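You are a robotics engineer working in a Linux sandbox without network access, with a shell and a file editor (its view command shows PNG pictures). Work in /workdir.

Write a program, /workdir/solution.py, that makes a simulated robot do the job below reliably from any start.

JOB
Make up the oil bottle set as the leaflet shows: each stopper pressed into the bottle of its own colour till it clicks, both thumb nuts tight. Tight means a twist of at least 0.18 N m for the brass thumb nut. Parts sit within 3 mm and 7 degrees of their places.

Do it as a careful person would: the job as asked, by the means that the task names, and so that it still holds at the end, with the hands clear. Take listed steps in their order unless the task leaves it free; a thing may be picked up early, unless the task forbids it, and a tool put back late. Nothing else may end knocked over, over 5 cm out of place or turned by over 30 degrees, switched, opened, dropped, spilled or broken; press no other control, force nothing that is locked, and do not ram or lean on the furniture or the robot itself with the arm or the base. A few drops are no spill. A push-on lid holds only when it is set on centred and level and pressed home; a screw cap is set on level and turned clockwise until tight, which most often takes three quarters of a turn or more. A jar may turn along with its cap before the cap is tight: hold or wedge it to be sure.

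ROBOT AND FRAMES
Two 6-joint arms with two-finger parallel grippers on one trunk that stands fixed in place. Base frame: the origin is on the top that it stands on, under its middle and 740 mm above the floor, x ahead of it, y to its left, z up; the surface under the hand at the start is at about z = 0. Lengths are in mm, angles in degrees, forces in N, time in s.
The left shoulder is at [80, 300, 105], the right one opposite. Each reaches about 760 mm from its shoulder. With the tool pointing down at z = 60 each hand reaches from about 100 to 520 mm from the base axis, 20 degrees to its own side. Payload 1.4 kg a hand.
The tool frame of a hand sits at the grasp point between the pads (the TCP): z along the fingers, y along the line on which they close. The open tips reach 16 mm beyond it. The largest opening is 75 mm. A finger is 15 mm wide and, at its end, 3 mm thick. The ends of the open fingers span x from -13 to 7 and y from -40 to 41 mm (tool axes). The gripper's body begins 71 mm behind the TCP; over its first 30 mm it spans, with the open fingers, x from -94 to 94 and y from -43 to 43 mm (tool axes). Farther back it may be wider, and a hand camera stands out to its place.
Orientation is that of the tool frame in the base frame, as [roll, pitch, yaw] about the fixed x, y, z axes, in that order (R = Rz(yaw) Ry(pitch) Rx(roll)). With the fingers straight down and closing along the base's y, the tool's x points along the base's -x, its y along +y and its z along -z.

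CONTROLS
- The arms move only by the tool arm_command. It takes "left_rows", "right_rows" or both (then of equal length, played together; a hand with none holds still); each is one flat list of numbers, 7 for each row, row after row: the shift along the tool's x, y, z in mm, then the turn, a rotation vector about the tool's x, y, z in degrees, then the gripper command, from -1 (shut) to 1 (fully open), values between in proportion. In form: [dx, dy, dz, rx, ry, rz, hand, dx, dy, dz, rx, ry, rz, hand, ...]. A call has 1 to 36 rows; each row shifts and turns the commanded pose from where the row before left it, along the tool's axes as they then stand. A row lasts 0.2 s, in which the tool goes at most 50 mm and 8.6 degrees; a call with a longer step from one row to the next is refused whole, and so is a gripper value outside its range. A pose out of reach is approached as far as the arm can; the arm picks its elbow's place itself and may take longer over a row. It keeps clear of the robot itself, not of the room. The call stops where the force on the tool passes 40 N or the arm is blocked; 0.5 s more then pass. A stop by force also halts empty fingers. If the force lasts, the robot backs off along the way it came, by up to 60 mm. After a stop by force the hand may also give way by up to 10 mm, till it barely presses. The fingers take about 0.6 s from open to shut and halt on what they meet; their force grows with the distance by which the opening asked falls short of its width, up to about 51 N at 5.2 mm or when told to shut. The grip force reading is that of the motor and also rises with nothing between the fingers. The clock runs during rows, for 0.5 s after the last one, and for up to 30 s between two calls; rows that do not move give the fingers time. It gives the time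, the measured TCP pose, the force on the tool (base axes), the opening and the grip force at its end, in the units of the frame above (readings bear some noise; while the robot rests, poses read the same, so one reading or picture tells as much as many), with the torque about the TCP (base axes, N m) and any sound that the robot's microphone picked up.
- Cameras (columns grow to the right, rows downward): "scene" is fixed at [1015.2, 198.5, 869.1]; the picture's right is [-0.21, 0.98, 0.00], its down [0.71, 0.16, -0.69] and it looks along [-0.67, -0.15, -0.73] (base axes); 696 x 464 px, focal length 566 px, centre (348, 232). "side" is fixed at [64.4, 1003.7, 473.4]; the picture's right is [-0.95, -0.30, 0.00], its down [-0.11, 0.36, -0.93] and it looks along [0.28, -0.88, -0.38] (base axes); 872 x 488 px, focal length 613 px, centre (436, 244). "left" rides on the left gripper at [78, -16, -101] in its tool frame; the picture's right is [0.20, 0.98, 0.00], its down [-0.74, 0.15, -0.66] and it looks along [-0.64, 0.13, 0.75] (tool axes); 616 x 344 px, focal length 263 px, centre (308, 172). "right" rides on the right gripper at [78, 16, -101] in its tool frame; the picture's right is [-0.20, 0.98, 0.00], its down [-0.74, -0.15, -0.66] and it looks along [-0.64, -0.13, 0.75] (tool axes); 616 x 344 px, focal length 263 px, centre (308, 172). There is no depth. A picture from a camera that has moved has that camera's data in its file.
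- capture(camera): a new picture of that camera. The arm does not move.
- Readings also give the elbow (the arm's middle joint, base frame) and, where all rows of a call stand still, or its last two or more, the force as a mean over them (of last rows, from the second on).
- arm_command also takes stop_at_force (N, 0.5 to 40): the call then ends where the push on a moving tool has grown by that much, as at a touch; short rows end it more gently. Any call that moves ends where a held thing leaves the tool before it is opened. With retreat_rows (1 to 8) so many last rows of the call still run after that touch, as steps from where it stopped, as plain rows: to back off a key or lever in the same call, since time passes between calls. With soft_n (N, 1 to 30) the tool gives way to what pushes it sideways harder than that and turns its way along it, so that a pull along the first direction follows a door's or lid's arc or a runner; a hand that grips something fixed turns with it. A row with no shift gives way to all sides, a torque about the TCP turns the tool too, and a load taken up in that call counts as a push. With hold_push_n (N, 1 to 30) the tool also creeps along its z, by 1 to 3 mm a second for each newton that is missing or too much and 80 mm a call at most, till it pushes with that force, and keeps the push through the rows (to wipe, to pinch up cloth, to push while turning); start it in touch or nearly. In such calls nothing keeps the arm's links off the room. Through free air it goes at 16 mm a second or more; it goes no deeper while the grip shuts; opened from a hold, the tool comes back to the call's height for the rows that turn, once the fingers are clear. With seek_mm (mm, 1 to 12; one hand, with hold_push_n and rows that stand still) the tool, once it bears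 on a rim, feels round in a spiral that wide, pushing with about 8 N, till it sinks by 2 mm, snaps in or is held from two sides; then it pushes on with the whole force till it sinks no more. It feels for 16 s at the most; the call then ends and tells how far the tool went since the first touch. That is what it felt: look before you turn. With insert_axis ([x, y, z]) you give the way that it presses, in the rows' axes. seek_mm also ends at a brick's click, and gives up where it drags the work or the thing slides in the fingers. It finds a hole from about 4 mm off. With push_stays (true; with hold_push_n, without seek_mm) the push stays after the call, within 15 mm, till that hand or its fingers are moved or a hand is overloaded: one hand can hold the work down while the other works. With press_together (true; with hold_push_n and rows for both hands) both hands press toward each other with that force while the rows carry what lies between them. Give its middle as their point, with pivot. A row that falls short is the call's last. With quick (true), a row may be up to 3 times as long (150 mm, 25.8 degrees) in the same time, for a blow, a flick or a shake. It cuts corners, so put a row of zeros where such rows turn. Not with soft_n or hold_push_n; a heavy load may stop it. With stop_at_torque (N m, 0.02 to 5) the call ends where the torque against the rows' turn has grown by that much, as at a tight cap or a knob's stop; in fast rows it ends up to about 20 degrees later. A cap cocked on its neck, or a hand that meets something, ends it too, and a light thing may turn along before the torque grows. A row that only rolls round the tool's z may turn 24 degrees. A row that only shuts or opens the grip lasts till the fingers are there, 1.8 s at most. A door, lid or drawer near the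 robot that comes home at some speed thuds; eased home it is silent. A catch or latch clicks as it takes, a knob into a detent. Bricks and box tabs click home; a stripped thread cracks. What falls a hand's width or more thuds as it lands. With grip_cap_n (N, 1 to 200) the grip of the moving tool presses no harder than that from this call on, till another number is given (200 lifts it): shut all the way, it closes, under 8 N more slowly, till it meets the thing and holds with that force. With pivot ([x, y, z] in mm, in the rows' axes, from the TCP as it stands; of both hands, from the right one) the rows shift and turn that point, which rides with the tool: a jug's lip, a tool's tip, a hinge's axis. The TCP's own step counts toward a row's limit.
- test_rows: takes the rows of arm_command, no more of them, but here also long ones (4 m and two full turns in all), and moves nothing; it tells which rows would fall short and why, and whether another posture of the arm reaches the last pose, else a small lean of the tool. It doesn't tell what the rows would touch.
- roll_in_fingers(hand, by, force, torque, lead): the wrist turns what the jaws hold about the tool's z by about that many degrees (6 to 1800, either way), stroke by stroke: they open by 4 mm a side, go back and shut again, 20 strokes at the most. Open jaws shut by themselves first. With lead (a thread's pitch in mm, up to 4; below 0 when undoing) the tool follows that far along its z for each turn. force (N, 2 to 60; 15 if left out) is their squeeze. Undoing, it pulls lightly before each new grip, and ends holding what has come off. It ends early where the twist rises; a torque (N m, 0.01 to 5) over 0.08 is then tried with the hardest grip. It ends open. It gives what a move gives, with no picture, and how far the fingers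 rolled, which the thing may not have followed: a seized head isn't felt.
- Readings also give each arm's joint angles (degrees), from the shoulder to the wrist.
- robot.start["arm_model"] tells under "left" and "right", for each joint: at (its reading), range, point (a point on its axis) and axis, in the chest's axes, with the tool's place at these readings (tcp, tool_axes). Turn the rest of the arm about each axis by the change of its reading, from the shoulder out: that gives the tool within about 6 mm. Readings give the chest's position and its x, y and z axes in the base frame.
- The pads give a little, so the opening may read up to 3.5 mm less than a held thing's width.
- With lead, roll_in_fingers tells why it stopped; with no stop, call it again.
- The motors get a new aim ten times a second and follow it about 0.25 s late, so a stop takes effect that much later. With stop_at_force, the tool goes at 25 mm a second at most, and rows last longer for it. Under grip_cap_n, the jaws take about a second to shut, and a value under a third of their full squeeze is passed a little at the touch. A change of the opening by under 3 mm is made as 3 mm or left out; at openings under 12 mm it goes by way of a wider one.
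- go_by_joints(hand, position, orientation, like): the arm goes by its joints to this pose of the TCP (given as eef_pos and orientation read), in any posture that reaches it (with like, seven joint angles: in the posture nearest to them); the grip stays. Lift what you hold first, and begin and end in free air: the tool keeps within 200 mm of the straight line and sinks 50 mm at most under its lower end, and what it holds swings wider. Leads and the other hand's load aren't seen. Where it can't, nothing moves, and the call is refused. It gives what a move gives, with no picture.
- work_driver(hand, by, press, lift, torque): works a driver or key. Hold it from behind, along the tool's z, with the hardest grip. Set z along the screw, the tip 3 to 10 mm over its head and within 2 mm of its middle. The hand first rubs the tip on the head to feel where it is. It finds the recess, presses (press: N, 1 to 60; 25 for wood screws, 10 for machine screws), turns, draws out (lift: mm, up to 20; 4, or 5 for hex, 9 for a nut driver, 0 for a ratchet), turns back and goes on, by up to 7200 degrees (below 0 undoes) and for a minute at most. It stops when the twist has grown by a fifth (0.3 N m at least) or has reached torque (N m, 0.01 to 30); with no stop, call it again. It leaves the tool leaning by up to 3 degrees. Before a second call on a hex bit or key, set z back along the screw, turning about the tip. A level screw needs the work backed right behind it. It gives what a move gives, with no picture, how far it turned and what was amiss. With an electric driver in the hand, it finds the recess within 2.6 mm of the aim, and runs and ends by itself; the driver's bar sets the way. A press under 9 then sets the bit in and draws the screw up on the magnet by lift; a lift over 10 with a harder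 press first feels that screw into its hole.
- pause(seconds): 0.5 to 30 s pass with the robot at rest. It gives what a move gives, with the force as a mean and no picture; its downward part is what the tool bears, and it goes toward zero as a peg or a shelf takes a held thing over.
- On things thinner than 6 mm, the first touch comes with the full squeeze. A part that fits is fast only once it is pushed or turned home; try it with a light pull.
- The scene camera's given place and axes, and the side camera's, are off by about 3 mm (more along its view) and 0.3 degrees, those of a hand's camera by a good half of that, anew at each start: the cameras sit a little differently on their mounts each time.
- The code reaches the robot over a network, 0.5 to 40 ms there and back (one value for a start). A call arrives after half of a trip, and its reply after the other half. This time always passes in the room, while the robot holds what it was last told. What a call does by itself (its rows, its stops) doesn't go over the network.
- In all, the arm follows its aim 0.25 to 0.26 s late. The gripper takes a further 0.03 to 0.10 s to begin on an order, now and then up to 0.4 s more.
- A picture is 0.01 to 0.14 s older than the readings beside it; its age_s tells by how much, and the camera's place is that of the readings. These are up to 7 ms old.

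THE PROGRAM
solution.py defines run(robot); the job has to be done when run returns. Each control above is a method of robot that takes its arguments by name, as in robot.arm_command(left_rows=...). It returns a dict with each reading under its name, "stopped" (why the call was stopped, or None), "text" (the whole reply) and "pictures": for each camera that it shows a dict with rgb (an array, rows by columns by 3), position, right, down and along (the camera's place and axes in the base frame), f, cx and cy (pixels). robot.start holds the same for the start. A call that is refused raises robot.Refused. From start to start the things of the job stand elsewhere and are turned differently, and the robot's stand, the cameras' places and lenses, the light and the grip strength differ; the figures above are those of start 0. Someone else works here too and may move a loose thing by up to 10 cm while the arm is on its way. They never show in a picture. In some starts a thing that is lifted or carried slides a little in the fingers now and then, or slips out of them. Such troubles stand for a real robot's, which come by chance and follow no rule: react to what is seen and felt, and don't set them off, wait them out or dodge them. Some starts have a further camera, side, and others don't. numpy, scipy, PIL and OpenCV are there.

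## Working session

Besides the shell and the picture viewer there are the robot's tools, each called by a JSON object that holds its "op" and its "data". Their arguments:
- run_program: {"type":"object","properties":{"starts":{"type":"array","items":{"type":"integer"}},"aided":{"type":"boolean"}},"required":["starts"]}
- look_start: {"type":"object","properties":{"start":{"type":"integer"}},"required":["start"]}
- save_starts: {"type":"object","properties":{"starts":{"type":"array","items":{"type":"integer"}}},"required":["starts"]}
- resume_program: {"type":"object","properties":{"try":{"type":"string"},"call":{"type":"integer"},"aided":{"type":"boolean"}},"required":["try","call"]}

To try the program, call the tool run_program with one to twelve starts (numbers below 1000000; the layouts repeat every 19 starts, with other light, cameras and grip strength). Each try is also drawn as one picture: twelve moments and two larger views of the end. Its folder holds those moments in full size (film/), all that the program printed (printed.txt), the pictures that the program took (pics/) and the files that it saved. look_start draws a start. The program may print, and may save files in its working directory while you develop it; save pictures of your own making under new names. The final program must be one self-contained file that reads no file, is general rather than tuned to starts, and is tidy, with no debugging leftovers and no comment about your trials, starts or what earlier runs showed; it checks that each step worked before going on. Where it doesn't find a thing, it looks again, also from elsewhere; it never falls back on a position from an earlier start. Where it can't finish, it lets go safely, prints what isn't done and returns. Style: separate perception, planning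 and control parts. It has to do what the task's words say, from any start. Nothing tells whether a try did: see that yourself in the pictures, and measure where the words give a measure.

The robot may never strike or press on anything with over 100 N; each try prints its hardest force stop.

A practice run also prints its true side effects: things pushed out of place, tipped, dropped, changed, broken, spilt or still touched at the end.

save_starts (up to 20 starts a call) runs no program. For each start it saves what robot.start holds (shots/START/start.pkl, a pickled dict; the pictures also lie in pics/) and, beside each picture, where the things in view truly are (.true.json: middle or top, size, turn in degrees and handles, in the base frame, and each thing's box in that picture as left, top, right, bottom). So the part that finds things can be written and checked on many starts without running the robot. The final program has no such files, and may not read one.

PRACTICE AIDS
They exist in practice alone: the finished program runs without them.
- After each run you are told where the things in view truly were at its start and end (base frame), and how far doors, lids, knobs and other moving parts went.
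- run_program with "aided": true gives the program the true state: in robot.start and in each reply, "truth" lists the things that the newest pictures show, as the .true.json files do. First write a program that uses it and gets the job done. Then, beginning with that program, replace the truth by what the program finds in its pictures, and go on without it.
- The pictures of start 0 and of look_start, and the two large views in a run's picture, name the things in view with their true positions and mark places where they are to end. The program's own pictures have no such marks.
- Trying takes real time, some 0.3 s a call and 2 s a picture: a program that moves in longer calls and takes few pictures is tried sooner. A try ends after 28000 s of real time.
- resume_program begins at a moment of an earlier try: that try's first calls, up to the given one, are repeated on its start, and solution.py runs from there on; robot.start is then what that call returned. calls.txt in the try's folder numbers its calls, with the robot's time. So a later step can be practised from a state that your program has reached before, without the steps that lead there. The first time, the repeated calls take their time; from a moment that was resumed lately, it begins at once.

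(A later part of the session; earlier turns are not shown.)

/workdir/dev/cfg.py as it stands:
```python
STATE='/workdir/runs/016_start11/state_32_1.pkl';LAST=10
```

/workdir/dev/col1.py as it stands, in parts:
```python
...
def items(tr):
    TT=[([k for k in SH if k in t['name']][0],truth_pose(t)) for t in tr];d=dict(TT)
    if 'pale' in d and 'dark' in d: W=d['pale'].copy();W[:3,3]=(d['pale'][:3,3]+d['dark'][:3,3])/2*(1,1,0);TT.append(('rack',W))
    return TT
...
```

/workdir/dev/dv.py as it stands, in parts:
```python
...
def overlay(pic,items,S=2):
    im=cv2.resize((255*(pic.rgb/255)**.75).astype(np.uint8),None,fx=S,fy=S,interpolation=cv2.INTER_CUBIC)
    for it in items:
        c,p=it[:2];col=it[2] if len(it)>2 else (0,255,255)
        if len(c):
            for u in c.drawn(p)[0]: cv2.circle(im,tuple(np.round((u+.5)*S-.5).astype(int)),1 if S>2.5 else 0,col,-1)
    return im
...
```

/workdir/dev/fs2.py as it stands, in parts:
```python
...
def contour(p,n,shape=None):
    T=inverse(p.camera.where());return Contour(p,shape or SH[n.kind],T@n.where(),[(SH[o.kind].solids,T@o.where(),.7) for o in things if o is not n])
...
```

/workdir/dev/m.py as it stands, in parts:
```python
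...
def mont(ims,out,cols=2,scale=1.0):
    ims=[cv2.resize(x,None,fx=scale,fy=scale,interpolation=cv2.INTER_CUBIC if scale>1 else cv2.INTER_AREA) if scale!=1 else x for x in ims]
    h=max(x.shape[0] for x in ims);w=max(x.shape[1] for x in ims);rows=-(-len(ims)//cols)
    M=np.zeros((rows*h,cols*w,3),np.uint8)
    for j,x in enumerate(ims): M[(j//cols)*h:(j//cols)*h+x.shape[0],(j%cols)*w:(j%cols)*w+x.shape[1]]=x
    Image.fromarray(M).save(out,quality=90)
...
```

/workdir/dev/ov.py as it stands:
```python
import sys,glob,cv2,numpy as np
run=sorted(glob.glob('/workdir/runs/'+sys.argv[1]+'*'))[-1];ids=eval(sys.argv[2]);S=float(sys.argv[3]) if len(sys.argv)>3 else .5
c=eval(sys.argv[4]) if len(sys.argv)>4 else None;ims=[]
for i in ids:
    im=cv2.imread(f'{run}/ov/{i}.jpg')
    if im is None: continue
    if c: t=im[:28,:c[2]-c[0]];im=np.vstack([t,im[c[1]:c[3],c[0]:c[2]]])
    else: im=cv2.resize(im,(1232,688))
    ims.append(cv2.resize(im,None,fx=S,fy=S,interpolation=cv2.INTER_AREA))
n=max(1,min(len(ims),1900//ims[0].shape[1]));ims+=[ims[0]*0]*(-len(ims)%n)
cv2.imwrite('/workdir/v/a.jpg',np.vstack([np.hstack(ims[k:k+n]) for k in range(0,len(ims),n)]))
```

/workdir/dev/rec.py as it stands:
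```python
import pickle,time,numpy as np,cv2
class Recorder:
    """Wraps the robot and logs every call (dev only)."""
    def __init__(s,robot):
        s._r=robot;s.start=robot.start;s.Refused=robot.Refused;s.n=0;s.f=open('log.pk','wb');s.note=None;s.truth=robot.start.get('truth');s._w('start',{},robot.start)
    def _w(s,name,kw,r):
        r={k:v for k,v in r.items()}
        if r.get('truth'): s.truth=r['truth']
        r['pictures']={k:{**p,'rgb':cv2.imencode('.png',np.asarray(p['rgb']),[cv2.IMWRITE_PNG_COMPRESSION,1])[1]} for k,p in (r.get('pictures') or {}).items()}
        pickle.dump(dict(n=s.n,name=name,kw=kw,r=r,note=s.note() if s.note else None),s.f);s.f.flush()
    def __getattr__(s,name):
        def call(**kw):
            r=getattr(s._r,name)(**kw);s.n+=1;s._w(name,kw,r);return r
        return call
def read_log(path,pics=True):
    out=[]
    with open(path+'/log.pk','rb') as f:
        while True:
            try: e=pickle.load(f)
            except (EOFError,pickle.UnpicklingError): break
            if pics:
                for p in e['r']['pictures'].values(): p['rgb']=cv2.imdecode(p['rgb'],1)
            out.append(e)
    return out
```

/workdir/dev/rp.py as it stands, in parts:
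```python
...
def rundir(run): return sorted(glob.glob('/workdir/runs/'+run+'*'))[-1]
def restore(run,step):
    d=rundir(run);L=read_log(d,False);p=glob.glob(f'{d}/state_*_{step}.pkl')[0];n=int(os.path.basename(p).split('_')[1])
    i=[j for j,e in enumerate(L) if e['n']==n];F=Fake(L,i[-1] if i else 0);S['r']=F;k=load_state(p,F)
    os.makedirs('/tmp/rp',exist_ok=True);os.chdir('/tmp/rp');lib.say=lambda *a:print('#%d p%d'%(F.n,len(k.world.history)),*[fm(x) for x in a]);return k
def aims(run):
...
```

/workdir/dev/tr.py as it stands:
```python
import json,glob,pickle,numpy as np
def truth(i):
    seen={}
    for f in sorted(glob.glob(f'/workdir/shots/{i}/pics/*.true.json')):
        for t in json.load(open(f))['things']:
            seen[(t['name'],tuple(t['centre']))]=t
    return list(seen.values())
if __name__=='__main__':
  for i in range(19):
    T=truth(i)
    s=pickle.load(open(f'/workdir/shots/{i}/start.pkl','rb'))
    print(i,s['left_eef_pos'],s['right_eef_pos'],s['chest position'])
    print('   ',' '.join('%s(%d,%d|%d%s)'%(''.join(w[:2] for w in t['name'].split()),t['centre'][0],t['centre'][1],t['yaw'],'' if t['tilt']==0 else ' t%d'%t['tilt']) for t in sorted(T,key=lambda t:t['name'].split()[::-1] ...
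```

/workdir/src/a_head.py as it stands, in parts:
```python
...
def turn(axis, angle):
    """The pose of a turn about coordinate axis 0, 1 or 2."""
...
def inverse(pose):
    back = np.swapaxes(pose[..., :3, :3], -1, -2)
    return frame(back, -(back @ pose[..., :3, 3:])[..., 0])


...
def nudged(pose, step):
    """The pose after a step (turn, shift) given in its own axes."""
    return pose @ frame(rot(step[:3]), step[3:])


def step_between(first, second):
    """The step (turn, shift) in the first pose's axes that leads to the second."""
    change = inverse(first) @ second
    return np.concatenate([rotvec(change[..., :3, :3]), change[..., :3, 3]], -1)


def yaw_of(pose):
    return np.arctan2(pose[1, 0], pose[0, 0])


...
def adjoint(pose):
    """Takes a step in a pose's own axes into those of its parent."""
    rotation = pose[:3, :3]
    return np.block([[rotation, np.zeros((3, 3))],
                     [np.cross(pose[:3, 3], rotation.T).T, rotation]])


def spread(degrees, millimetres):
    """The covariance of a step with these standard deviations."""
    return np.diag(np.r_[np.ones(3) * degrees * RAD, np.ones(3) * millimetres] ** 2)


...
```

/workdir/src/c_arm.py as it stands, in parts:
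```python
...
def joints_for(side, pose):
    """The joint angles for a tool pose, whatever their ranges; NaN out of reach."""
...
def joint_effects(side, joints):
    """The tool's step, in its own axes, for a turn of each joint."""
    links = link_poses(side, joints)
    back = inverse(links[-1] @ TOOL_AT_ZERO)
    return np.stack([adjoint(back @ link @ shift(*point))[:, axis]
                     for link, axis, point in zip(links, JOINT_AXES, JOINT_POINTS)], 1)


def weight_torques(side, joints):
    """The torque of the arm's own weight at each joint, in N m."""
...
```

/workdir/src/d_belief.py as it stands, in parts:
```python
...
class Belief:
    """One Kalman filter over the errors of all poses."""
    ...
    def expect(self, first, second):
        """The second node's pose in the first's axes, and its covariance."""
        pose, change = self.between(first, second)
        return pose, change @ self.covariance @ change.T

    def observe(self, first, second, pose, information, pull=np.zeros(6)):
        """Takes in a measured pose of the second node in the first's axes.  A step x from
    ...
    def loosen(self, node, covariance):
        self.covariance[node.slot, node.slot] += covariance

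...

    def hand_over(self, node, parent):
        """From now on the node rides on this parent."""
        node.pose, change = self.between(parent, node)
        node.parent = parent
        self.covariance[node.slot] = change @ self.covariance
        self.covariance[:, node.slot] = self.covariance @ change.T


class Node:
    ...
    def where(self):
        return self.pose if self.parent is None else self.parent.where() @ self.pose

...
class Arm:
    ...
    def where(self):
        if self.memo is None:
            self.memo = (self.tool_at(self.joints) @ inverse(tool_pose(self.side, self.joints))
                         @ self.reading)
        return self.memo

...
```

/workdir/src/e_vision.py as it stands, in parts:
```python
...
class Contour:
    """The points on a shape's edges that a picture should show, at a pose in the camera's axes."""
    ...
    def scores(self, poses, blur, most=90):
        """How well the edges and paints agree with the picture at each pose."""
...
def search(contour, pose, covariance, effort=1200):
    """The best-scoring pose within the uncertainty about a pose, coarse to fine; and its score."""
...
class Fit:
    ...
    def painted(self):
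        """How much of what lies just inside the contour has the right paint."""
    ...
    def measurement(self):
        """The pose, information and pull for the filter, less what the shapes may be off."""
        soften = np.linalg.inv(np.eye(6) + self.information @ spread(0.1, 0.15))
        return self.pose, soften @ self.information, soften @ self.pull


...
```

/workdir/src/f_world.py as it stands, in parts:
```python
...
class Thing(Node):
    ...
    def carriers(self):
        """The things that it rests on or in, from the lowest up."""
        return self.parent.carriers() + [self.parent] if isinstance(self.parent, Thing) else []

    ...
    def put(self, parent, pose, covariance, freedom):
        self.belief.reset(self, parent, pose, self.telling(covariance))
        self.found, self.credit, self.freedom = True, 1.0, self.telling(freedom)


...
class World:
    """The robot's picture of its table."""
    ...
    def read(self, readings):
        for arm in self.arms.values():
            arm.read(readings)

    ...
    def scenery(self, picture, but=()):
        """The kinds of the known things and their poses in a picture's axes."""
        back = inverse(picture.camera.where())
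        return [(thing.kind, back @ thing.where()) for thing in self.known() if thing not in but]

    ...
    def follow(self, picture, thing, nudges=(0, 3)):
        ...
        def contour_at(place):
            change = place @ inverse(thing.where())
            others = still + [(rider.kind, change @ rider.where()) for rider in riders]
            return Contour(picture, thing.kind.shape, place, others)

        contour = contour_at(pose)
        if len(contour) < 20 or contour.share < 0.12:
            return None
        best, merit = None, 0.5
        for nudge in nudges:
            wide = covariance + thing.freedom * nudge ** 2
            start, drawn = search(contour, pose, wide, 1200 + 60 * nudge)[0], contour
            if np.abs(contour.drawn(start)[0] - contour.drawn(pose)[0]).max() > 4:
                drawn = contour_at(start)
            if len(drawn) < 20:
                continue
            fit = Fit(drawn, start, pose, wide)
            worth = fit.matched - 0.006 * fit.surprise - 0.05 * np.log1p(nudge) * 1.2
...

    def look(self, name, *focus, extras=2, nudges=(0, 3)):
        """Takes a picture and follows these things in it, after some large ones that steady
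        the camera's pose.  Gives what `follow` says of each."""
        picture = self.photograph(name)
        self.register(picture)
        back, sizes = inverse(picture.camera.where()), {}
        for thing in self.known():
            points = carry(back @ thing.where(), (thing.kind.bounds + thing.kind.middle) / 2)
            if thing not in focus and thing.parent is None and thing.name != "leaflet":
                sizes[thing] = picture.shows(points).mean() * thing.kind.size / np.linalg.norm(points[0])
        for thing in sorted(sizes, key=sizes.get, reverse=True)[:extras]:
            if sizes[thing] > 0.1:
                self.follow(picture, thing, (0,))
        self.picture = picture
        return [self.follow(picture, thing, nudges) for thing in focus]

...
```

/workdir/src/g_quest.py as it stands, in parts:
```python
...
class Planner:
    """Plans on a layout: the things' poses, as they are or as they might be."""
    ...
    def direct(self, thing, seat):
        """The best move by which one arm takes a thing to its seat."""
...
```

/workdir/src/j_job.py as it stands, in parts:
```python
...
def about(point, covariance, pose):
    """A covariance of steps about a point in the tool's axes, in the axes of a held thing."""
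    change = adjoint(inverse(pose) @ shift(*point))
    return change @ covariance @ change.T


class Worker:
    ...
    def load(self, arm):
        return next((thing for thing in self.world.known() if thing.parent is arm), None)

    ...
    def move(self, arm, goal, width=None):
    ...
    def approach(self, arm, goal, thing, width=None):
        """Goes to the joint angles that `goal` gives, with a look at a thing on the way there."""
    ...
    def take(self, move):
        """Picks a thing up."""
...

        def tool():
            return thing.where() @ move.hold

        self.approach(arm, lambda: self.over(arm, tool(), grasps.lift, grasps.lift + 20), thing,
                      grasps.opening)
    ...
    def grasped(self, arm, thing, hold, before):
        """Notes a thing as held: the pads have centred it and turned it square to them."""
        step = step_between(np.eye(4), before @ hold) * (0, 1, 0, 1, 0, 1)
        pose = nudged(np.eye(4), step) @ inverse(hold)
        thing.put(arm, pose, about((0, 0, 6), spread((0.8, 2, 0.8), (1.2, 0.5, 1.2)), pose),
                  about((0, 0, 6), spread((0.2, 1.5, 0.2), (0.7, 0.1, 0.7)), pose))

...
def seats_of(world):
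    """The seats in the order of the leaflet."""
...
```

View /workdir/v/a.jpg

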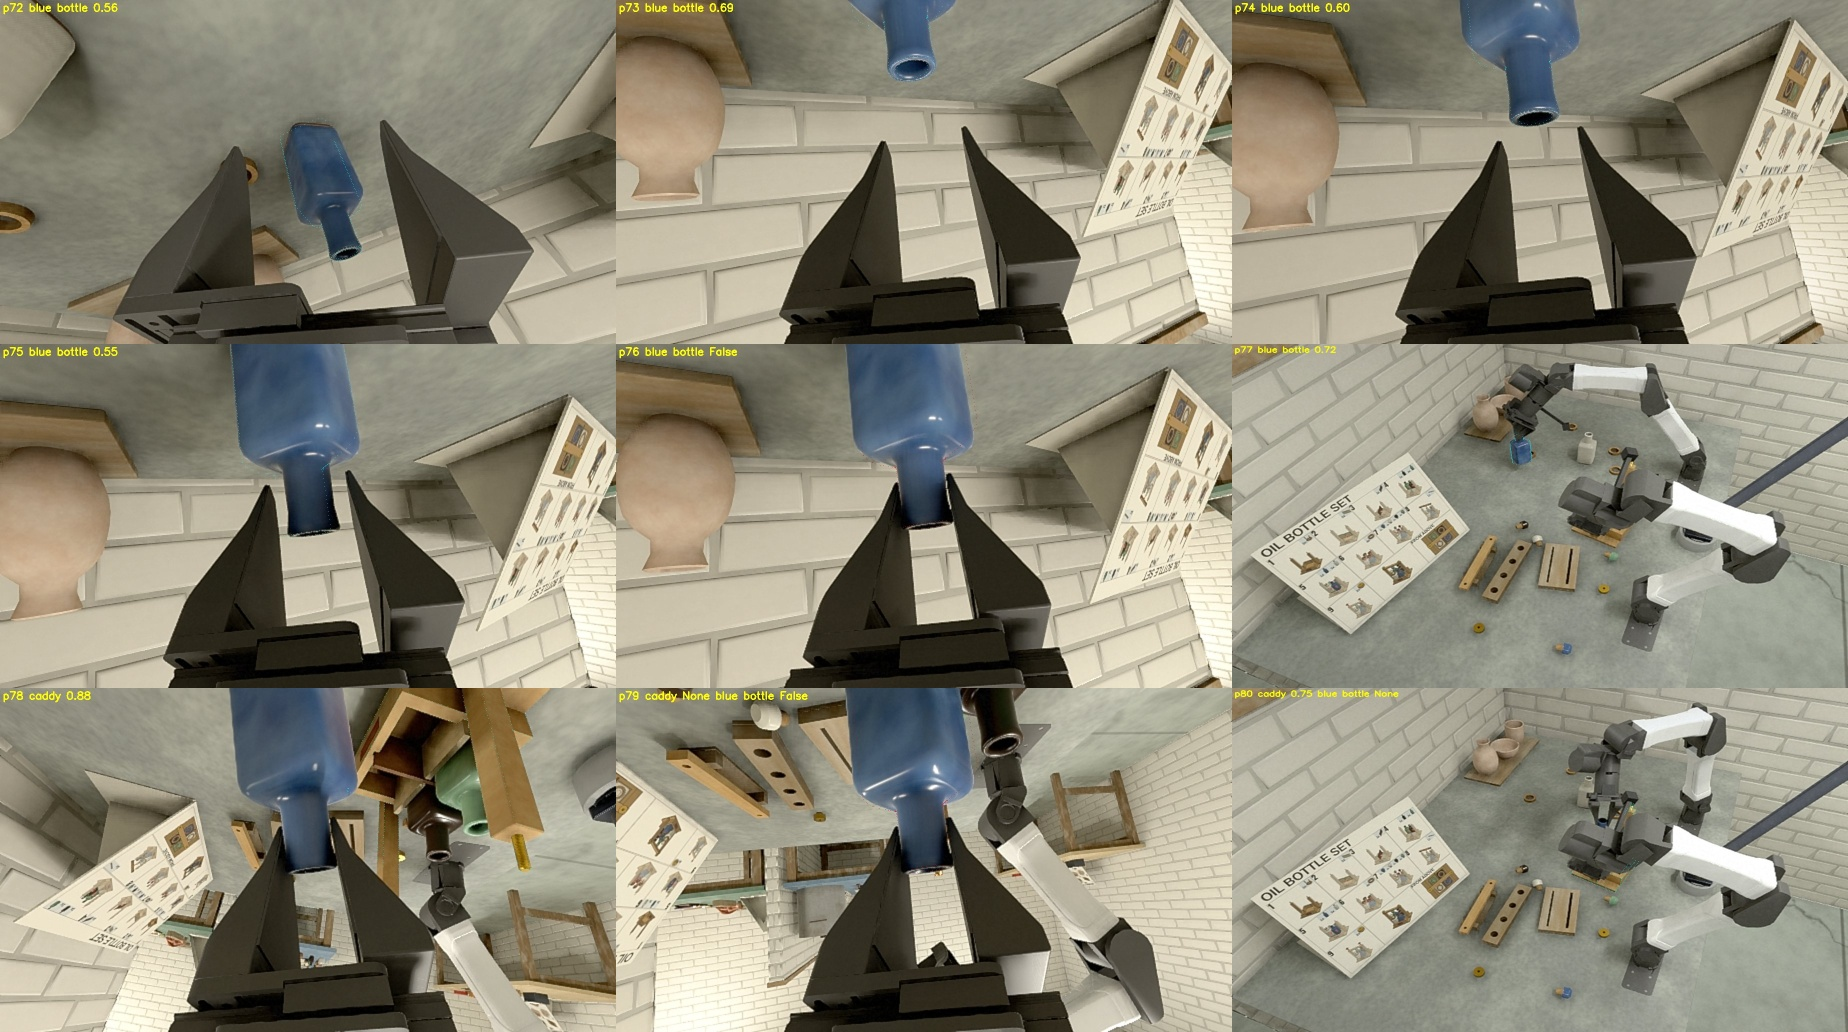

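```bash
cd /workdir; cat > dev/by1.py <<'EOF'
from rp import *
k=restore('021','4');w=k.world
_f=World.follow;ims=[]
def follow(s,p,t,nudges=(0,3)):
    if 'bottle' in t.name and t.name.startswith('blue'):
        pose,cov=s.belief.expect(p.camera,t);out=[];best=None
        for a in range(0,90,10):
            P=pose@turn(2,a*RAD);c=Contour(p,t.kind.shape,P,s.scenery(p,[t]))
            if len(c)<20: break
            wide=cov+t.freedom*9;wide[2,:]=0;wide[:,2]=0;wide[2,2]=(3*RAD)**2
            st=search(c,P,wide)[0];c=Contour(p,t.kind.shape,st,s.scenery(p,[t]));f=Fit(c,st,P,wide)
            out.append('%.0f:%.2f/%.2f'%(yaw_of(p.camera.where()@f.pose)/RAD%90,f.matched,c.scores(f.pose[None],1)[0]))
            if best is None or f.matched>best.matched: best=f
        print(len(s.history),'yaw %.0f sd %.1f'%(yaw_of(t.where())/RAD%90,np.sqrt(s.belief.expect(None,t)[1][2,2])/RAD),*out)
        if best: ims.append(overlay(p,[(best.contour,best.pose)],2))
    return _f(s,p,t,nudges)
World.follow=follow
seat=seats_of(w)[4];m=Planner(w).direct(w['blue bottle'],seat)
k.take(m)
mont([cv2.resize(i,(1232,688)) for i in ims[:4]],'/workdir/v/a.jpg',2,.8)
EOF
python3 dev/by1.py; python3 - <<'EOF'
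import sys; sys.path.insert(0,'/workdir/dev')
from tr import truth
print([(t['name'],t['centre'],t['yaw'],t['size']) for t in truth(11) if 'bottle' in t['name']])
EOF
```

```text
72 yaw 1 sd 1.1 3:0.55/0.94 7:0.57/0.93 23:0.52/0.99 35:0.63/1.09 51:0.83/1.42 54:0.85/1.43 58:0.84/1.35 62:0.81/1.29 73:0.55/0.96
73 yaw 2 sd 0.9 2:0.70/1.06 14:0.71/1.01 22:0.64/1.02 34:0.71/1.10 45:0.72/1.16 53:0.78/1.28 57:0.79/1.30 71:0.68/1.18 82:0.71/1.15
74 yaw 2 sd 0.8 3:0.57/0.94 12:0.61/0.93 20:0.65/0.99 38:0.67/1.07 50:0.83/1.31 52:0.82/1.34 55:0.79/1.32 70:0.63/1.04 82:0.57/0.96
75 yaw 2 sd 0.8 6:0.57/0.88 8:0.60/0.85 24:0.56/0.88 38:0.61/0.86 51:0.86/1.20 53:0.91/1.29 54:0.92/1.29 56:0.92/1.28 79:0.61/0.87
#164 p75 gripped blue bottle opening 24.1 off [-0.3 0.5 -0.1 -2.2 -1.5 -3.2]
76 yaw 2 sd 0.9 87:0.50/0.92 11:0.51/0.88 22:0.63/0.97 36:0.62/0.78 50:0.89/1.25 50:0.92/1.20 53:0.91/1.26 70:0.65/0.82 84:0.62/0.89
77 yaw 2 sd 0.9 4:0.71/1.00 10:0.68/0.97 17:0.56/0.91 41:0.79/1.15 46:0.87/1.25 50:0.91/1.23 56:0.91/1.18 69:0.72/1.18 82:0.62/0.96
[('green oil bottle', [237.0, -351.0, 64.0], -1.0, [50.0, 50.0, 128.0]), ('black oil bottle', [376.0, -156.0, 64.0], 148.0, [50.0, 50.0, 128.0]), ('white oil bottle', [394.0, -250.0, 64.0], -87.0, [50.0, 50.0, 128.0]), ('blue oil bottle', [577.0, -126.0, 64.0], 54.0, [50.0, 50.0, 128.0])]
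```

```bash
cd /workdir; python3 - <<'EOF'
p='src/f_world.py';s=open(p).read()
a=s.index('        best, merit = None, 0.5\n');b=s.index('    def look(')
s=s[:a]+'''        theories = [(0, nudge) for nudge in nudges]
        if thing.kind.turns == 4 and not thing.carriers():
            theories += [(spin, nudges[-1] / 2) for spin in (15, -15, 30, -30, 45)]
        best, merit = None, 0.5
        for spin, nudge in theories:
            prior = pose @ turn(2, spin * RAD)
            extra = thing.freedom * nudge ** 2 + spread((0, 0, 7 if spin else 0), 0)
            drawn = contour_at(prior) if spin else contour
            if len(drawn) < 20:
                continue
            start = search(drawn, prior, covariance + extra, 1200 + int(60 * nudge))[0]
            if np.abs(drawn.drawn(start)[0] - drawn.drawn(prior)[0]).max() > 4:
                drawn = contour_at(start)
            if len(drawn) < 20:
                continue
            fit = Fit(drawn, start, prior, covariance + extra)
            worth = fit.matched - 0.006 * fit.surprise - 0.06 * np.log1p(nudge) - 0.07 * bool(spin)
            if worth > merit and fit.length > 8 + nudge and fit.painted() > 0.15:
                best, merit = (fit, spin, extra), worth
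            if merit > 0.78:
                break
        if best is None:
            return False if contour.share > 0.45 else None
        fit, spin, extra = best
        if spin:
            self.belief.recast(thing, turn(2, spin * RAD))
        self.belief.loosen(thing, extra + thing.freedom * 0.003)
        self.belief.observe(picture.camera, thing, *fit.measurement())
        return fit

'''+s[b:]
open(p,'w').write(s)
p='src/d_belief.py';s=open(p).read()
s=s.replace('''    def hand_over(''','''    def recast(self, node, change):
        """Moves a node's own axes by a pose."""
        node.pose, back = node.pose @ change, adjoint(inverse(change))
        self.covariance[node.slot] = back @ self.covariance[node.slot]
        self.covariance[:, node.slot] = self.covariance[:, node.slot] @ back.T
        node.freedom = back @ node.freedom @ back.T

    def hand_over(''')
open(p,'w').write(s)
p='src/j_job.py';s=open(p).read()
s=s.replace('''        step = step_between(np.eye(4), before @ hold) * (0, 1, 0, 1, 0, 1)
        pose = nudged(np.eye(4), step) @ inverse(hold)
        thing.put(arm, pose, about((0, 0, 6), spread((0.8, 2, 0.8), (1.2, 0.5, 1.2)), pose),
''','''        spin = 0
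        if thing.kind.turns > 2:
            spin = yaw_of(inverse(before) @ inverse(hold))
        hold = turn(2, spin) @ hold
        step = step_between(np.eye(4), before @ hold) * (0, 1, 0, 1, 0, 1)
        pose = nudged(np.eye(4), step) @ inverse(hold)
        thing.put(arm, pose, about((0, 0, 6), spread((0.8, 2, 0.8), (1.2, 0.5, 1.2)), pose)
                  + spread((0, 0, 3 * (thing.kind.turns > 2)), 0),
''')
s=s.replace('''        def tool():
            return thing.where() @ move.hold

        self.approach(''','''        first = thing.where()

        def tool():
            spin = yaw_of(inverse(thing.where()) @ first) if thing.kind.turns == 4 else 0
            return thing.where() @ turn(2, spin) @ move.hold

        self.approach(''')
open(p,'w').write(s)
EOF
echo "STATE='/workdir/runs/021_start11/state_154_4.pkl';LAST=10" > dev/cfg.py; cat solution.py
```

```text
import sys; sys.path.insert(0,'/workdir/dev')
from pr2 import run
```

{"op": "resume_program", "data": {"try": "021_start11", "call": 154}}

```text
start 11: the program ran to its end; ended at 395 s after 73 calls; force stops 0; side effects: os blue bottle is still touched; picture: runs/022_start11/film.png
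truly, at the start (base frame, mm): oak caddy middle [239.0, 10.0, 105.0], turned 80.0 degrees; pale divider middle [279.0, 232.0, 34.0], turned -76.0 degrees; dark divider middle [325.0, 244.0, 34.0], turned -76.0 degrees; oak handle middle [491.0, 310.0, 29.0], turned -85.0 degrees; green oil bottle middle [237.0, -351.0, 64.0], turned -1.0 degrees; cork drip collar middle [320.0, -333.0, 6.0], turned 170.0 degrees; black oil bottle middle [376.0, -156.0, 64.0], turned 148.0 degrees; cork drip collar middle [575.0, -209.0, 6.0], turned 136.0 degrees; white oil bottle middle [394.0, -250.0, 64.0], turned -87.0 degrees; cork drip collar middle [505.0, -426.0, 6.0], turned 26.0 degrees; blue oil bottle middle [577.0, -126.0, 64.0], turned 54.0 degrees; cork drip collar middle [286.0, -227.0, 6.0], turned 158.0 degrees; brass thumb nut middle [401.0, 487.0, 8.0], turned 8.0 degrees; brass thumb nut middle [175.0, 269.0, 8.0], turned -36.0 degrees; green stopper middle [191.0, 154.0, 13.0], turned 103.0 degrees; black stopper middle [452.0, 133.0, 14.0], turned 147.0 degrees
truly, at the end (base frame, mm): oak caddy middle [223.0, 24.0, 105.0], turned 89.0 degrees; pale divider middle [223.0, 24.0, 38.0], turned -91.0 degrees; dark divider middle [223.0, 24.0, 38.0], turned -1.0 degrees; oak handle middle [491.0, 310.0, 29.0], turned -85.0 degrees; green oil bottle middle [191.0, 10.0, 96.0], turned 89.0 degrees; cork drip collar middle [320.0, -333.0, 6.0], turned 170.0 degrees; black oil bottle middle [196.0, 68.0, 106.0], turned 173.0 degrees; cork drip collar middle [575.0, -209.0, 6.0], turned 136.0 degrees; white oil bottle middle [394.0, -250.0, 64.0], turned -87.0 degrees; cork drip collar middle [505.0, -426.0, 6.0], turned 26.0 degrees; blue oil bottle middle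 [254.0, 49.0, 130.0], turned 92.0 degrees; cork drip collar middle [286.0, -227.0, 6.0], turned 158.0 degrees; brass thumb nut middle [401.0, 487.0, 8.0], turned 8.0 degrees; brass thumb nut middle [175.0, 269.0, 8.0], turned -36.0 degrees; green stopper middle [191.0, 154.0, 13.0], turned 103.0 degrees; black stopper middle [452.0, 133.0, 14.0], turned 147.0 degrees
```

```bash
cd /workdir; cat runs/022_start11/say.txt | head -30; python3 dev/ov.py 022 "[72,73,75,76,77,78,79,80,81]" 0.5
```

```text
162 #154 p71 ['collar']
162 #154 p71 == 4 blue bottle right 1.5 [10.5 -39.1 28.8 -1.8 -1.0 114.9]
176 #166 p76 gripped blue bottle opening 24.1 off [-0.1 0.3 -36.1 -1.8 -0.4 -0.5]
197 #174 p80    miss [-1.6 -3.7 -3.0 23.0 -10.9 58.3]
201 #176 p81    miss [-1.8 -3.3 -2.3 21.6 -12.3 58.9]
205 #178 p82    miss [-1.8 -3.2 -2.2 20.7 -12.6 59.4]
211 #180 p83    miss [-1.1 -4.0 -1.9 22.3 -12.0 57.5]
211 #180 p83   gate 56 height 57.3 force [3.1 -2.8 2.3]
217 #183 p84    miss [-2.2 -3.1 -1.8 20.8 -13.2 58.2]
221 #185 p85    miss [-1.9 -3.1 -2.0 21.1 -11.6 59.2]
224 #187 p86    miss [-1.4 -2.8 -2.0 21.0 -9.2 59.7]
229 #189 p87    miss [-0.0 -2.9 -4.3 19.6 -12.3 57.1]
229 #189 p87   gate 56 height 57.0 force [2.3 -1.9 1.1]
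235 #192 p88    miss [-1.3 -1.8 -3.0 19.7 -7.8 57.9]
240 #194 p89    miss [-0.6 0.9 -0.0 -6.3 -1.3 56.6]
244 #196 p90    miss [-0.6 0.8 0.2 -6.1 -1.0 59.4]
249 #198 p91    miss [0.7 -0.2 0.0 -2.2 0.8 56.1]
249 #198 p91   gate 56 height 56.1 force [-0.7 -2.2 1.1]
256 #201 p92    miss [-0.6 0.6 -0.0 -4.0 -0.6 56.8]
260 #203 p93    miss [-0.3 0.4 0.2 -3.5 -1.8 58.0]
265 #205 p94    miss [-0.3 0.3 -0.2 -2.1 -1.3 58.7]
271 #207 p95    miss [0.9 -0.4 -0.1 -0.7 1.1 56.0]
271 #207 p95   gate 56 height 56.0 force [-1.0 -1.8 -0.2]
277 #210 p96    miss [-0.5 0.3 -0.1 -1.3 -1.5 58.0]
284 #212 p97    miss [0.8 -0.5 -0.1 0.5 1.0 56.1]
284 #212 p97   gate 56 height 56.1 force [0.3 -1.1 1.1]
290 #215 p98    miss [-0.2 0.1 -0.3 -0.7 -0.3 58.8]
296 #217 p99    miss [0.8 -0.6 -0.2 1.7 0.6 56.2]
296 #217 p99   gate 56 height 56.2 force [0.2 0.3 0.7]
303 #220 p100    miss [-0.4 0.2 -0.2 0.0 -1.1 58.9]
```

View /workdir/runs/022_start11/film.png

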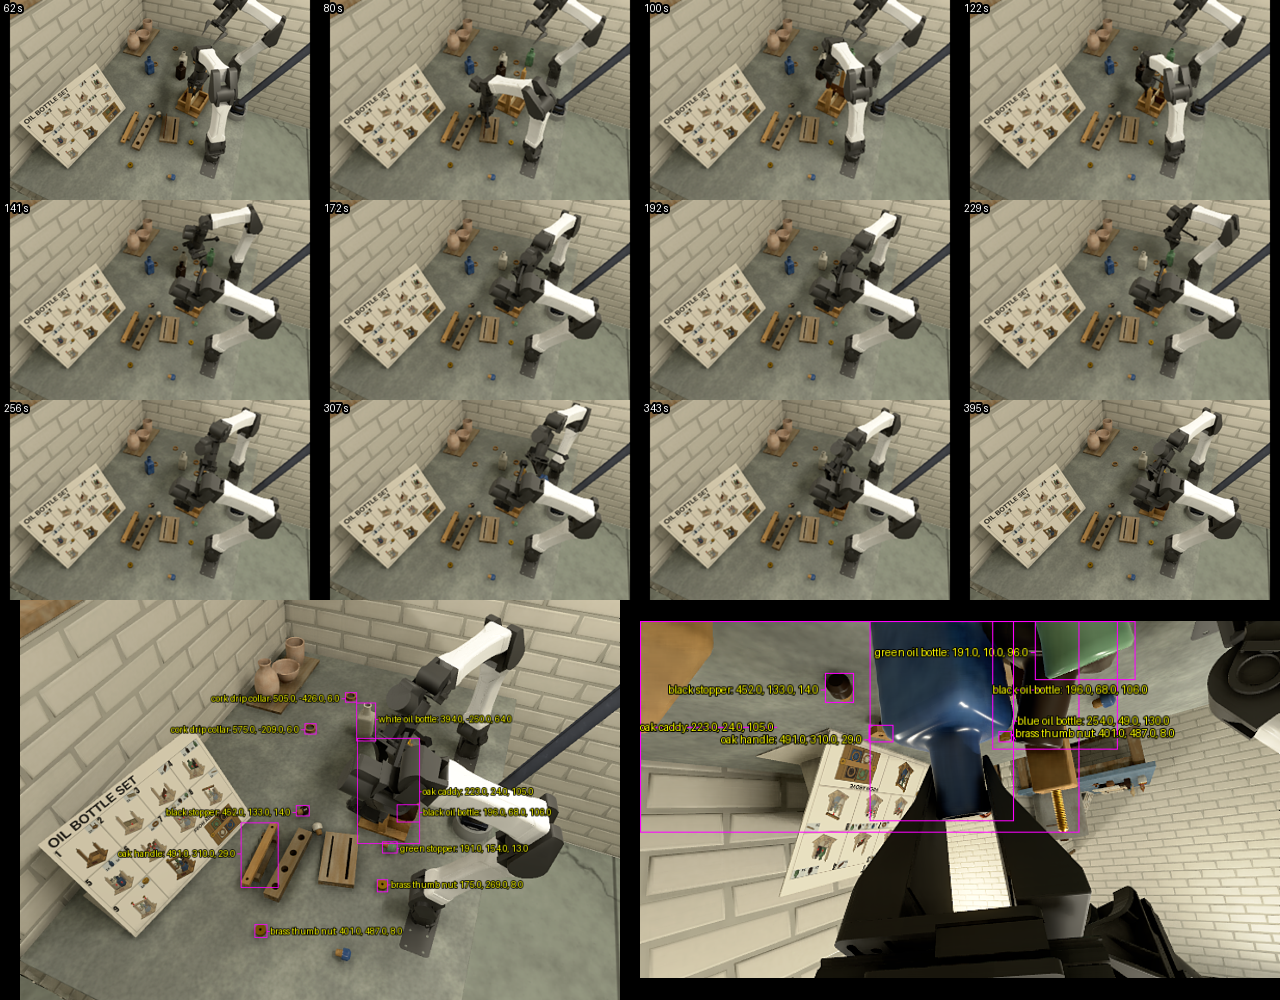

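```bash
cd /workdir; cat > dev/lg1.py <<'EOF'
from rp import *
K=np.array([80,80,80,22,22,22.])
A=aims('016') if 0 else None
L=read_log(rundir('021'),False);k=pickle.load(open(rundir('016')+'/state_32_1.pkl','rb'))
W={h:Arm(Belief(),h,L[0]['r']) for h in SIDES};AA={a.name:h.aim.copy() for a,h in k.hands.items()}
for e in L[1:]:
    if e['name']!='arm_command': continue
    for h in SIDES:
        if h+'_rows' in e['kw']:
            R=np.reshape(e['kw'][h+'_rows'],(-1,7))
            for r in R: AA[h]=nudged(AA[h],np.r_[r[3:6]*RAD,r[:3]])
            W[h].read(e['r']);c=joints_for(SIDES[h],AA[h]);q=joints_for(SIDES[h],W[h].reading)
            T=W[h].reading;E=joint_effects(SIDES[h],q);J=T[:3,:3]@E[3:]
            if e['n']<156: print(e['n'],h[0],len(R),'op %.0f'%W[h].opening,(c-q)/RAD,'per N',J[2]/1000/K/RAD,'F',W[h].force)
EOF
python3 dev/lg1.py | awk 'NR>12' | cut -c1-170
```

```text
54 l 14 op 3 [-0.02 -0.32  0.14 -0.09  0.11 -0.1 ] per N [-0.   -0.24 -0.18  0.01 -0.04  0.  ] F [ 0.8 -0.5 -0.4]
56 l 5 op 3 [ 0.03 -0.12 -0.06  0.01 -0.15 -0.04] per N [ 0.   -0.24 -0.18  0.01 -0.04  0.  ] F [-1.9  2.5 -2.1]
57 l 14 op 3 [ 0.1  -0.21  0.23 -0.17 -0.13 -0.32] per N [-0.   -0.24 -0.18  0.01 -0.04  0.  ] F [ 1.2 -0.2 -0.8]
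59 l 4 op 3 [ 0.07 -0.22 -0.08  0.08 -0.14 -0.02] per N [-0.   -0.24 -0.18  0.02 -0.04  0.  ] F [-1.7  1.8 -1.5]
60 l 14 op 3 [ 0.08 -0.09  0.05 -0.14 -0.09 -0.12] per N [ 0.   -0.24 -0.18  0.01 -0.04  0.  ] F [-1.   0.8 -1.4]
62 l 10 op 3 [ 0.01  0.37  0.64 -0.78 -0.03  0.07] per N [-0.   -0.24 -0.18  0.01 -0.04  0.  ] F [-0.2  0.5  2.5]
64 l 4 op 20 [-0.03  0.39  0.11 -0.14 -0.04  0.02] per N [ 0.   -0.24 -0.18  0.01 -0.04  0.  ] F [-0.3 -0.6  0.3]
65 l 11 op 20 [-0.01  0.01 -0.35  0.21 -0.06  0.03] per N [-0.   -0.24 -0.18  0.01 -0.04  0.  ] F [-0.1  0.  -0.7]
67 l 31 op 20 [ 0.17  0.14 -0.05  0.33 -0.25  0.02] per N [ 0.   -0.11 -0.2  -0.17 -0.34  0.04] F [ 0.1 -0.2 -0.1]
68 r 33 op 75 [ 0.19  0.13  0.11  0.01 -0.22  0.21] per N [-0.   -0.16 -0.18  0.02 -0.14  0.03] F [-0.6  0.2  0.2]
70 r 13 op 40 [ 0.1   0.13 -0.15 -0.33  0.29 -0.31] per N [ 0.   -0.23 -0.23 -0.2   0.01 -0.  ] F [-0.9 -0.5 -0.5]
72 r 14 op 40 [-0.06 -0.02 -0.11  0.09 -0.07  0.02] per N [ 0.   -0.23 -0.24 -0.2   0.01 -0.  ] F [-0.1 -0.3 -1.5]
74 r 11 op 40 [ 0.05  0.05  0.07 -0.02  0.01 -0.07] per N [-0.   -0.23 -0.24 -0.2   0.01 -0.  ] F [0.3 0.1 0.6]
76 r 4 op 24 [ 0.08  0.04  0.08 -0.02 -0.01 -0.09] per N [-0.   -0.23 -0.24 -0.2   0.01 -0.  ] F [ 0.6 -0.3 -0.2]
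77 r 12 op 24 [-0.14 -0.56 -0.76 -0.58  0.08  0.26] per N [ 0.   -0.23 -0.23 -0.18  0.01 -0.  ] F [-0.1 -0.2 -1.1]
79 r 35 op 24 [-0.07 -0.47  0.02 -0.84  0.54 -0.11] per N [ 0.   -0.16 -0.19 -0.08  0.09 -0.02] F [-0.5  0.8 -1.9]
81 r 11 op 24 [ 0.09 -0.5  -0.67 -0.95 -0.38 -0.42] per N [ 0.   -0.25 -0.22 -0.18 -0.02 -0.  ] F [-0.6 -3.1 -3.8]
84 r 13 op 24 [-0.12 -0.45 -0.05 -0.8   0.09  0.17] per N [ 0.   -0.25 -0.23 -0.18 -0.03 -0.  ] F [-0.3 -0.2 -2.5]
86 r 10 op 24 [-0.08 -0.46 -0.21 -0.92  0.07  0.19] per N [ 0.   -0.25 -0.23 -0.18 -0.03 -0.  ] F [ 0.1 -1.1 -2.3]
88 r 10 op 24 [ 0.07 -0.53 -0.36 -0.82 -0.08  0.05] per N [ 0.   -0.25 -0.23 -0.18 -0.03 -0.  ] F [0.8 2.5 0. ]
90 r 14 op 24 [-0.03  0.47  0.83 -1.8  -0.29 -0.06] per N [-0.   -0.25 -0.23 -0.2  -0.03 -0.  ] F [ 0.4 -0.7  3. ]
93 r 4 op 24 [ 0.09 -0.51 -0.39 -0.86 -0.16 -0.06] per N [ 0.   -0.25 -0.23 -0.19 -0.03 -0.  ] F [-1.  -1.3 -3.5]
94 r 10 op 24 [ 0.04 -0.63 -0.27 -0.91 -0.04 -0.02] per N [-0.   -0.25 -0.23 -0.19 -0.03 -0.  ] F [ 0.5  0.9 -1.7]
96 r 10 op 24 [-0.15 -0.49 -0.52 -0.83  0.    0.26] per N [-0.   -0.25 -0.23 -0.19 -0.03 -0.  ] F [-0.2  0.1 -2.6]
98 r 10 op 24 [ 0.03 -0.67 -0.39 -0.9  -0.21  0.04] per N [ 0.   -0.25 -0.23 -0.19 -0.03 -0.  ] F [-0.2  0.1 -1.4]
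100 r 14 op 24 [-0.01  0.31  0.45 -1.46  0.02 -0.01] per N [ 0.   -0.25 -0.24 -0.21 -0.03 -0.  ] F [-0.2 -0.8  2.2]
103 r 4 op 24 [ 0.11 -0.57 -0.91 -0.44 -0.07  0.  ] per N [-0.   -0.25 -0.23 -0.2  -0.03 -0.  ] F [-0.7 -0.1 -2.2]
104 r 10 op 24 [ 0.1  -0.72 -0.44 -1.04 -0.29 -0.02] per N [ 0.   -0.25 -0.23 -0.19 -0.03 -0.  ] F [ 0.3  0.5 -2.5]
107 r 10 op 24 [ 0.03 -0.62 -0.58 -0.95 -0.23  0.27] per N [-0.   -0.25 -0.23 -0.2  -0.03 -0.  ] F [-0.7 -0.5 -1.5]
110 r 10 op 24 [-0.01 -0.6  -0.75 -0.74 -0.14  0.17] per N [ 0.   -0.25 -0.23 -0.2  -0.03 -0.  ] F [ 0.7  0.5 -2.1]
113 r 14 op 24 [-0.09 -0.81 -0.08 -1.09 -0.24 -0.01] per N [-0.   -0.25 -0.24 -0.21 -0.03 -0.  ] F [-0.6 -0.4 -1.5]
115 r 5 op 24 [-0.12 -0.66 -0.56 -0.69 -0.1   0.09] per N [ 0.   -0.25 -0.24 -0.21 -0.03 -0.  ] F [ 0.2 -0.8 -2.6]
116 r 14 op 24 [-0.16 -0.75 -0.05 -1.17 -0.09 -0.05] per N [-0.   -0.25 -0.24 -0.2  -0.03 -0.  ] F [ 0.  -1.1 -3. ]
118 r 12 op 24 [-0.09 -0.45  0.01 -1.19  0.12  0.01] per N [ 0.   -0.25 -0.24 -0.21 -0.03 -0.  ] F [ 0.3 -0.6 -0.7]
120 r 4 op 39 [-0.02 -0.45  0.03 -1.11  0.17  0.02] per N [-0.   -0.25 -0.24 -0.21 -0.03 -0.  ] F [ 0.8 -0.2 -0.4]
121 r 13 op 39 [ 0.02  0.01 -0.26  0.23  0.02  0.17] per N [ 0.   -0.26 -0.24 -0.23 -0.03 -0.  ] F [-0.3 -1.4  0. ]
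123 r 29 op 75 [-0.33  0.    0.13  0.12  0.01  0.44] per N [ 0.   -0.07 -0.15  0.1  -0.16  0.03] F [-0.5  0.9  0.6]
125 r 8 op 40 [-0.08  0.27 -0.4  -0.13  0.38  0.28] per N [ 0.   -0.12 -0.2  -0.08  0.03 -0.  ] F [ 0.2  0.1 -0.6]
127 r 14 op 40 [-0.05 -0.09 -0.06  0.06  0.16  0.14] per N [ 0.   -0.12 -0.2  -0.08  0.03 -0.  ] F [ 0.9 -1.   0.8]
129 r 10 op 40 [-0.18  0.08 -0.06 -0.01  0.07  0.19] per N [ 0.   -0.12 -0.2  -0.08  0.03 -0.  ] F [ 0.6 -0.6  0. ]
131 r 10 op 40 [-0.    0.18 -0.4   0.26  0.04  0.07] per N [-0.   -0.12 -0.2  -0.07  0.03 -0.  ] F [0.  0.1 0.1]
133 r 10 op 40 [-0.26 -0.03 -0.15  0.07  0.09  0.13] per N [-0.   -0.12 -0.2  -0.07  0.03 -0.  ] F [-0.1 -0.4 -0.4]
134 r 11 op 40 [ 0.15 -0.15  0.01 -0.15  0.03  0.08] per N [-0.   -0.12 -0.2  -0.07  0.03 -0.  ] F [-0.6  0.4 -0.3]
136 r 7 op 40 [ 0.01 -0.26  0.09 -0.3   0.15 -0.03] per N [ 0.   -0.12 -0.2  -0.06  0.03 -0.  ] F [ 0.  -0.1  0. ]
137 r 4 op 24 [ 0.1  -0.23  0.05 -0.19 -0.06 -0.1 ] per N [ 0.   -0.12 -0.2  -0.07  0.03 -0.  ] F [ 0.4 -0.1  0.4]
138 r 12 op 24 [-0.24  0.11 -0.96 -0.1   0.34  0.28] per N [ 0.   -0.12 -0.19 -0.06  0.03 -0.  ] F [ 0.  -0.4 -2.1]
140 r 23 op 24 [ 0.07 -0.61 -0.11 -0.35 -1.49  0.57] per N [ 0.   -0.19 -0.18 -0.04 -0.18  0.04] F [-0.3  0.  -3.2]
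142 r 19 op 24 [ 0.31 -0.36 -0.05 -0.51  0.36 -0.07] per N [ 0.   -0.21 -0.19 -0.07  0.03 -0.  ] F [0.6 2.6 0.1]
144 r 14 op 24 [ 0.06 -0.53 -0.57 -0.26  0.08 -0.01] per N [ 0.   -0.21 -0.19 -0.06  0.03 -0.  ] F [-0.2  0.3 -2.5]
146 r 14 op 24 [-0.12 -0.68 -0.2  -0.53  0.17 -0.08] per N [ 0.   -0.21 -0.2  -0.07  0.03 -0.  ] F [ 0.4 -0.2 -1.4]
148 r 14 op 24 [-0.14 -0.63 -0.28 -0.01  0.15  0.06] per N [-0.   -0.21 -0.2  -0.07  0.03 -0.  ] F [-0.8 -0.5 -2.5]
150 r 12 op 24 [-0.04 -0.23  0.04 -0.29 -0.03 -0.07] per N [-0.   -0.21 -0.2  -0.08  0.03 -0.  ] F [0.6 0.2 1.5]
152 r 4 op 39 [-0.17 -0.33  0.16 -0.41  0.   -0.15] per N [ 0.   -0.21 -0.2  -0.07  0.03 -0.  ] F [-0.2  0.3 -0.2]
153 r 13 op 39 [ 0.13  0.   -0.08 -0.08  0.1  -0.16] per N [ 0.   -0.21 -0.2  -0.08  0.03 -0.  ] F [-1.4 -1.  -1.5]
155 r 23 op 75 [-0.15  0.53 -0.4   0.09  0.01 -0.16] per N [-0.   -0.31 -0.19 -0.05  0.09 -0.02] F [-1.2 -0.1 -0.6]
```

```bash
cd /workdir; cat > dev/lg2.py <<'EOF'
from rp import *
X=[];Y=[];P=[]
for run,st in (('021','016_start11/state_32_1.pkl'),('022','021_start11/state_154_4.pkl')):
  L=read_log(rundir(run),False);k=pickle.load(open('/workdir/runs/'+st,'rb'))
  W={h:Arm(Belief(),h,L[0]['r']) for h in SIDES};AA={a.name:h.aim.copy() for a,h in k.hands.items()}
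  for e in L[1:]:
    if e['name']!='arm_command': continue
    for h in SIDES:
        if h+'_rows' in e['kw']:
            R=np.reshape(e['kw'][h+'_rows'],(-1,7))
            for r in R: AA[h]=nudged(AA[h],np.r_[r[3:6]*RAD,r[:3]])
            W[h].read(e['r']);c=joints_for(SIDES[h],AA[h]);q=joints_for(SIDES[h],W[h].reading)
            T=W[h].reading;E=joint_effects(SIDES[h],q);tau=(T[:3,:3]@E[3:]).T@W[h].force/1000+(T[:3,:3]@E[:3]).T@W[h].torque
            X.append(c-q);Y.append(tau);P.append(weight_torques(SIDES[h],q))
X=np.array(X);Y=np.array(Y);P=np.array(P)
for j in range(6):
    A=np.c_[X[:,j],np.ones(len(X))];b=np.linalg.lstsq(A,-Y[:,j],rcond=None)[0];print(j,b,np.std(A@b+Y[:,j]),np.std(Y[:,j]))
EOF
python3 dev/lg2.py
```

```text
0 [59.14  0.02] 0.2621264262126177 0.3748677193674545
1 [57.76 -0.09] 0.3754191922551232 0.5480582962122771
2 [36.67 -0.23] 0.5823493527670628 0.636595569518323
3 [12.43 -0.03] 0.3847754572609189 0.3996571217663412
4 [ 9.19 -0.01] 0.09049805857214513 0.20588943985634717
5 [ 9.51 -0.  ] 0.05443950135567979 0.09343929388719793
```

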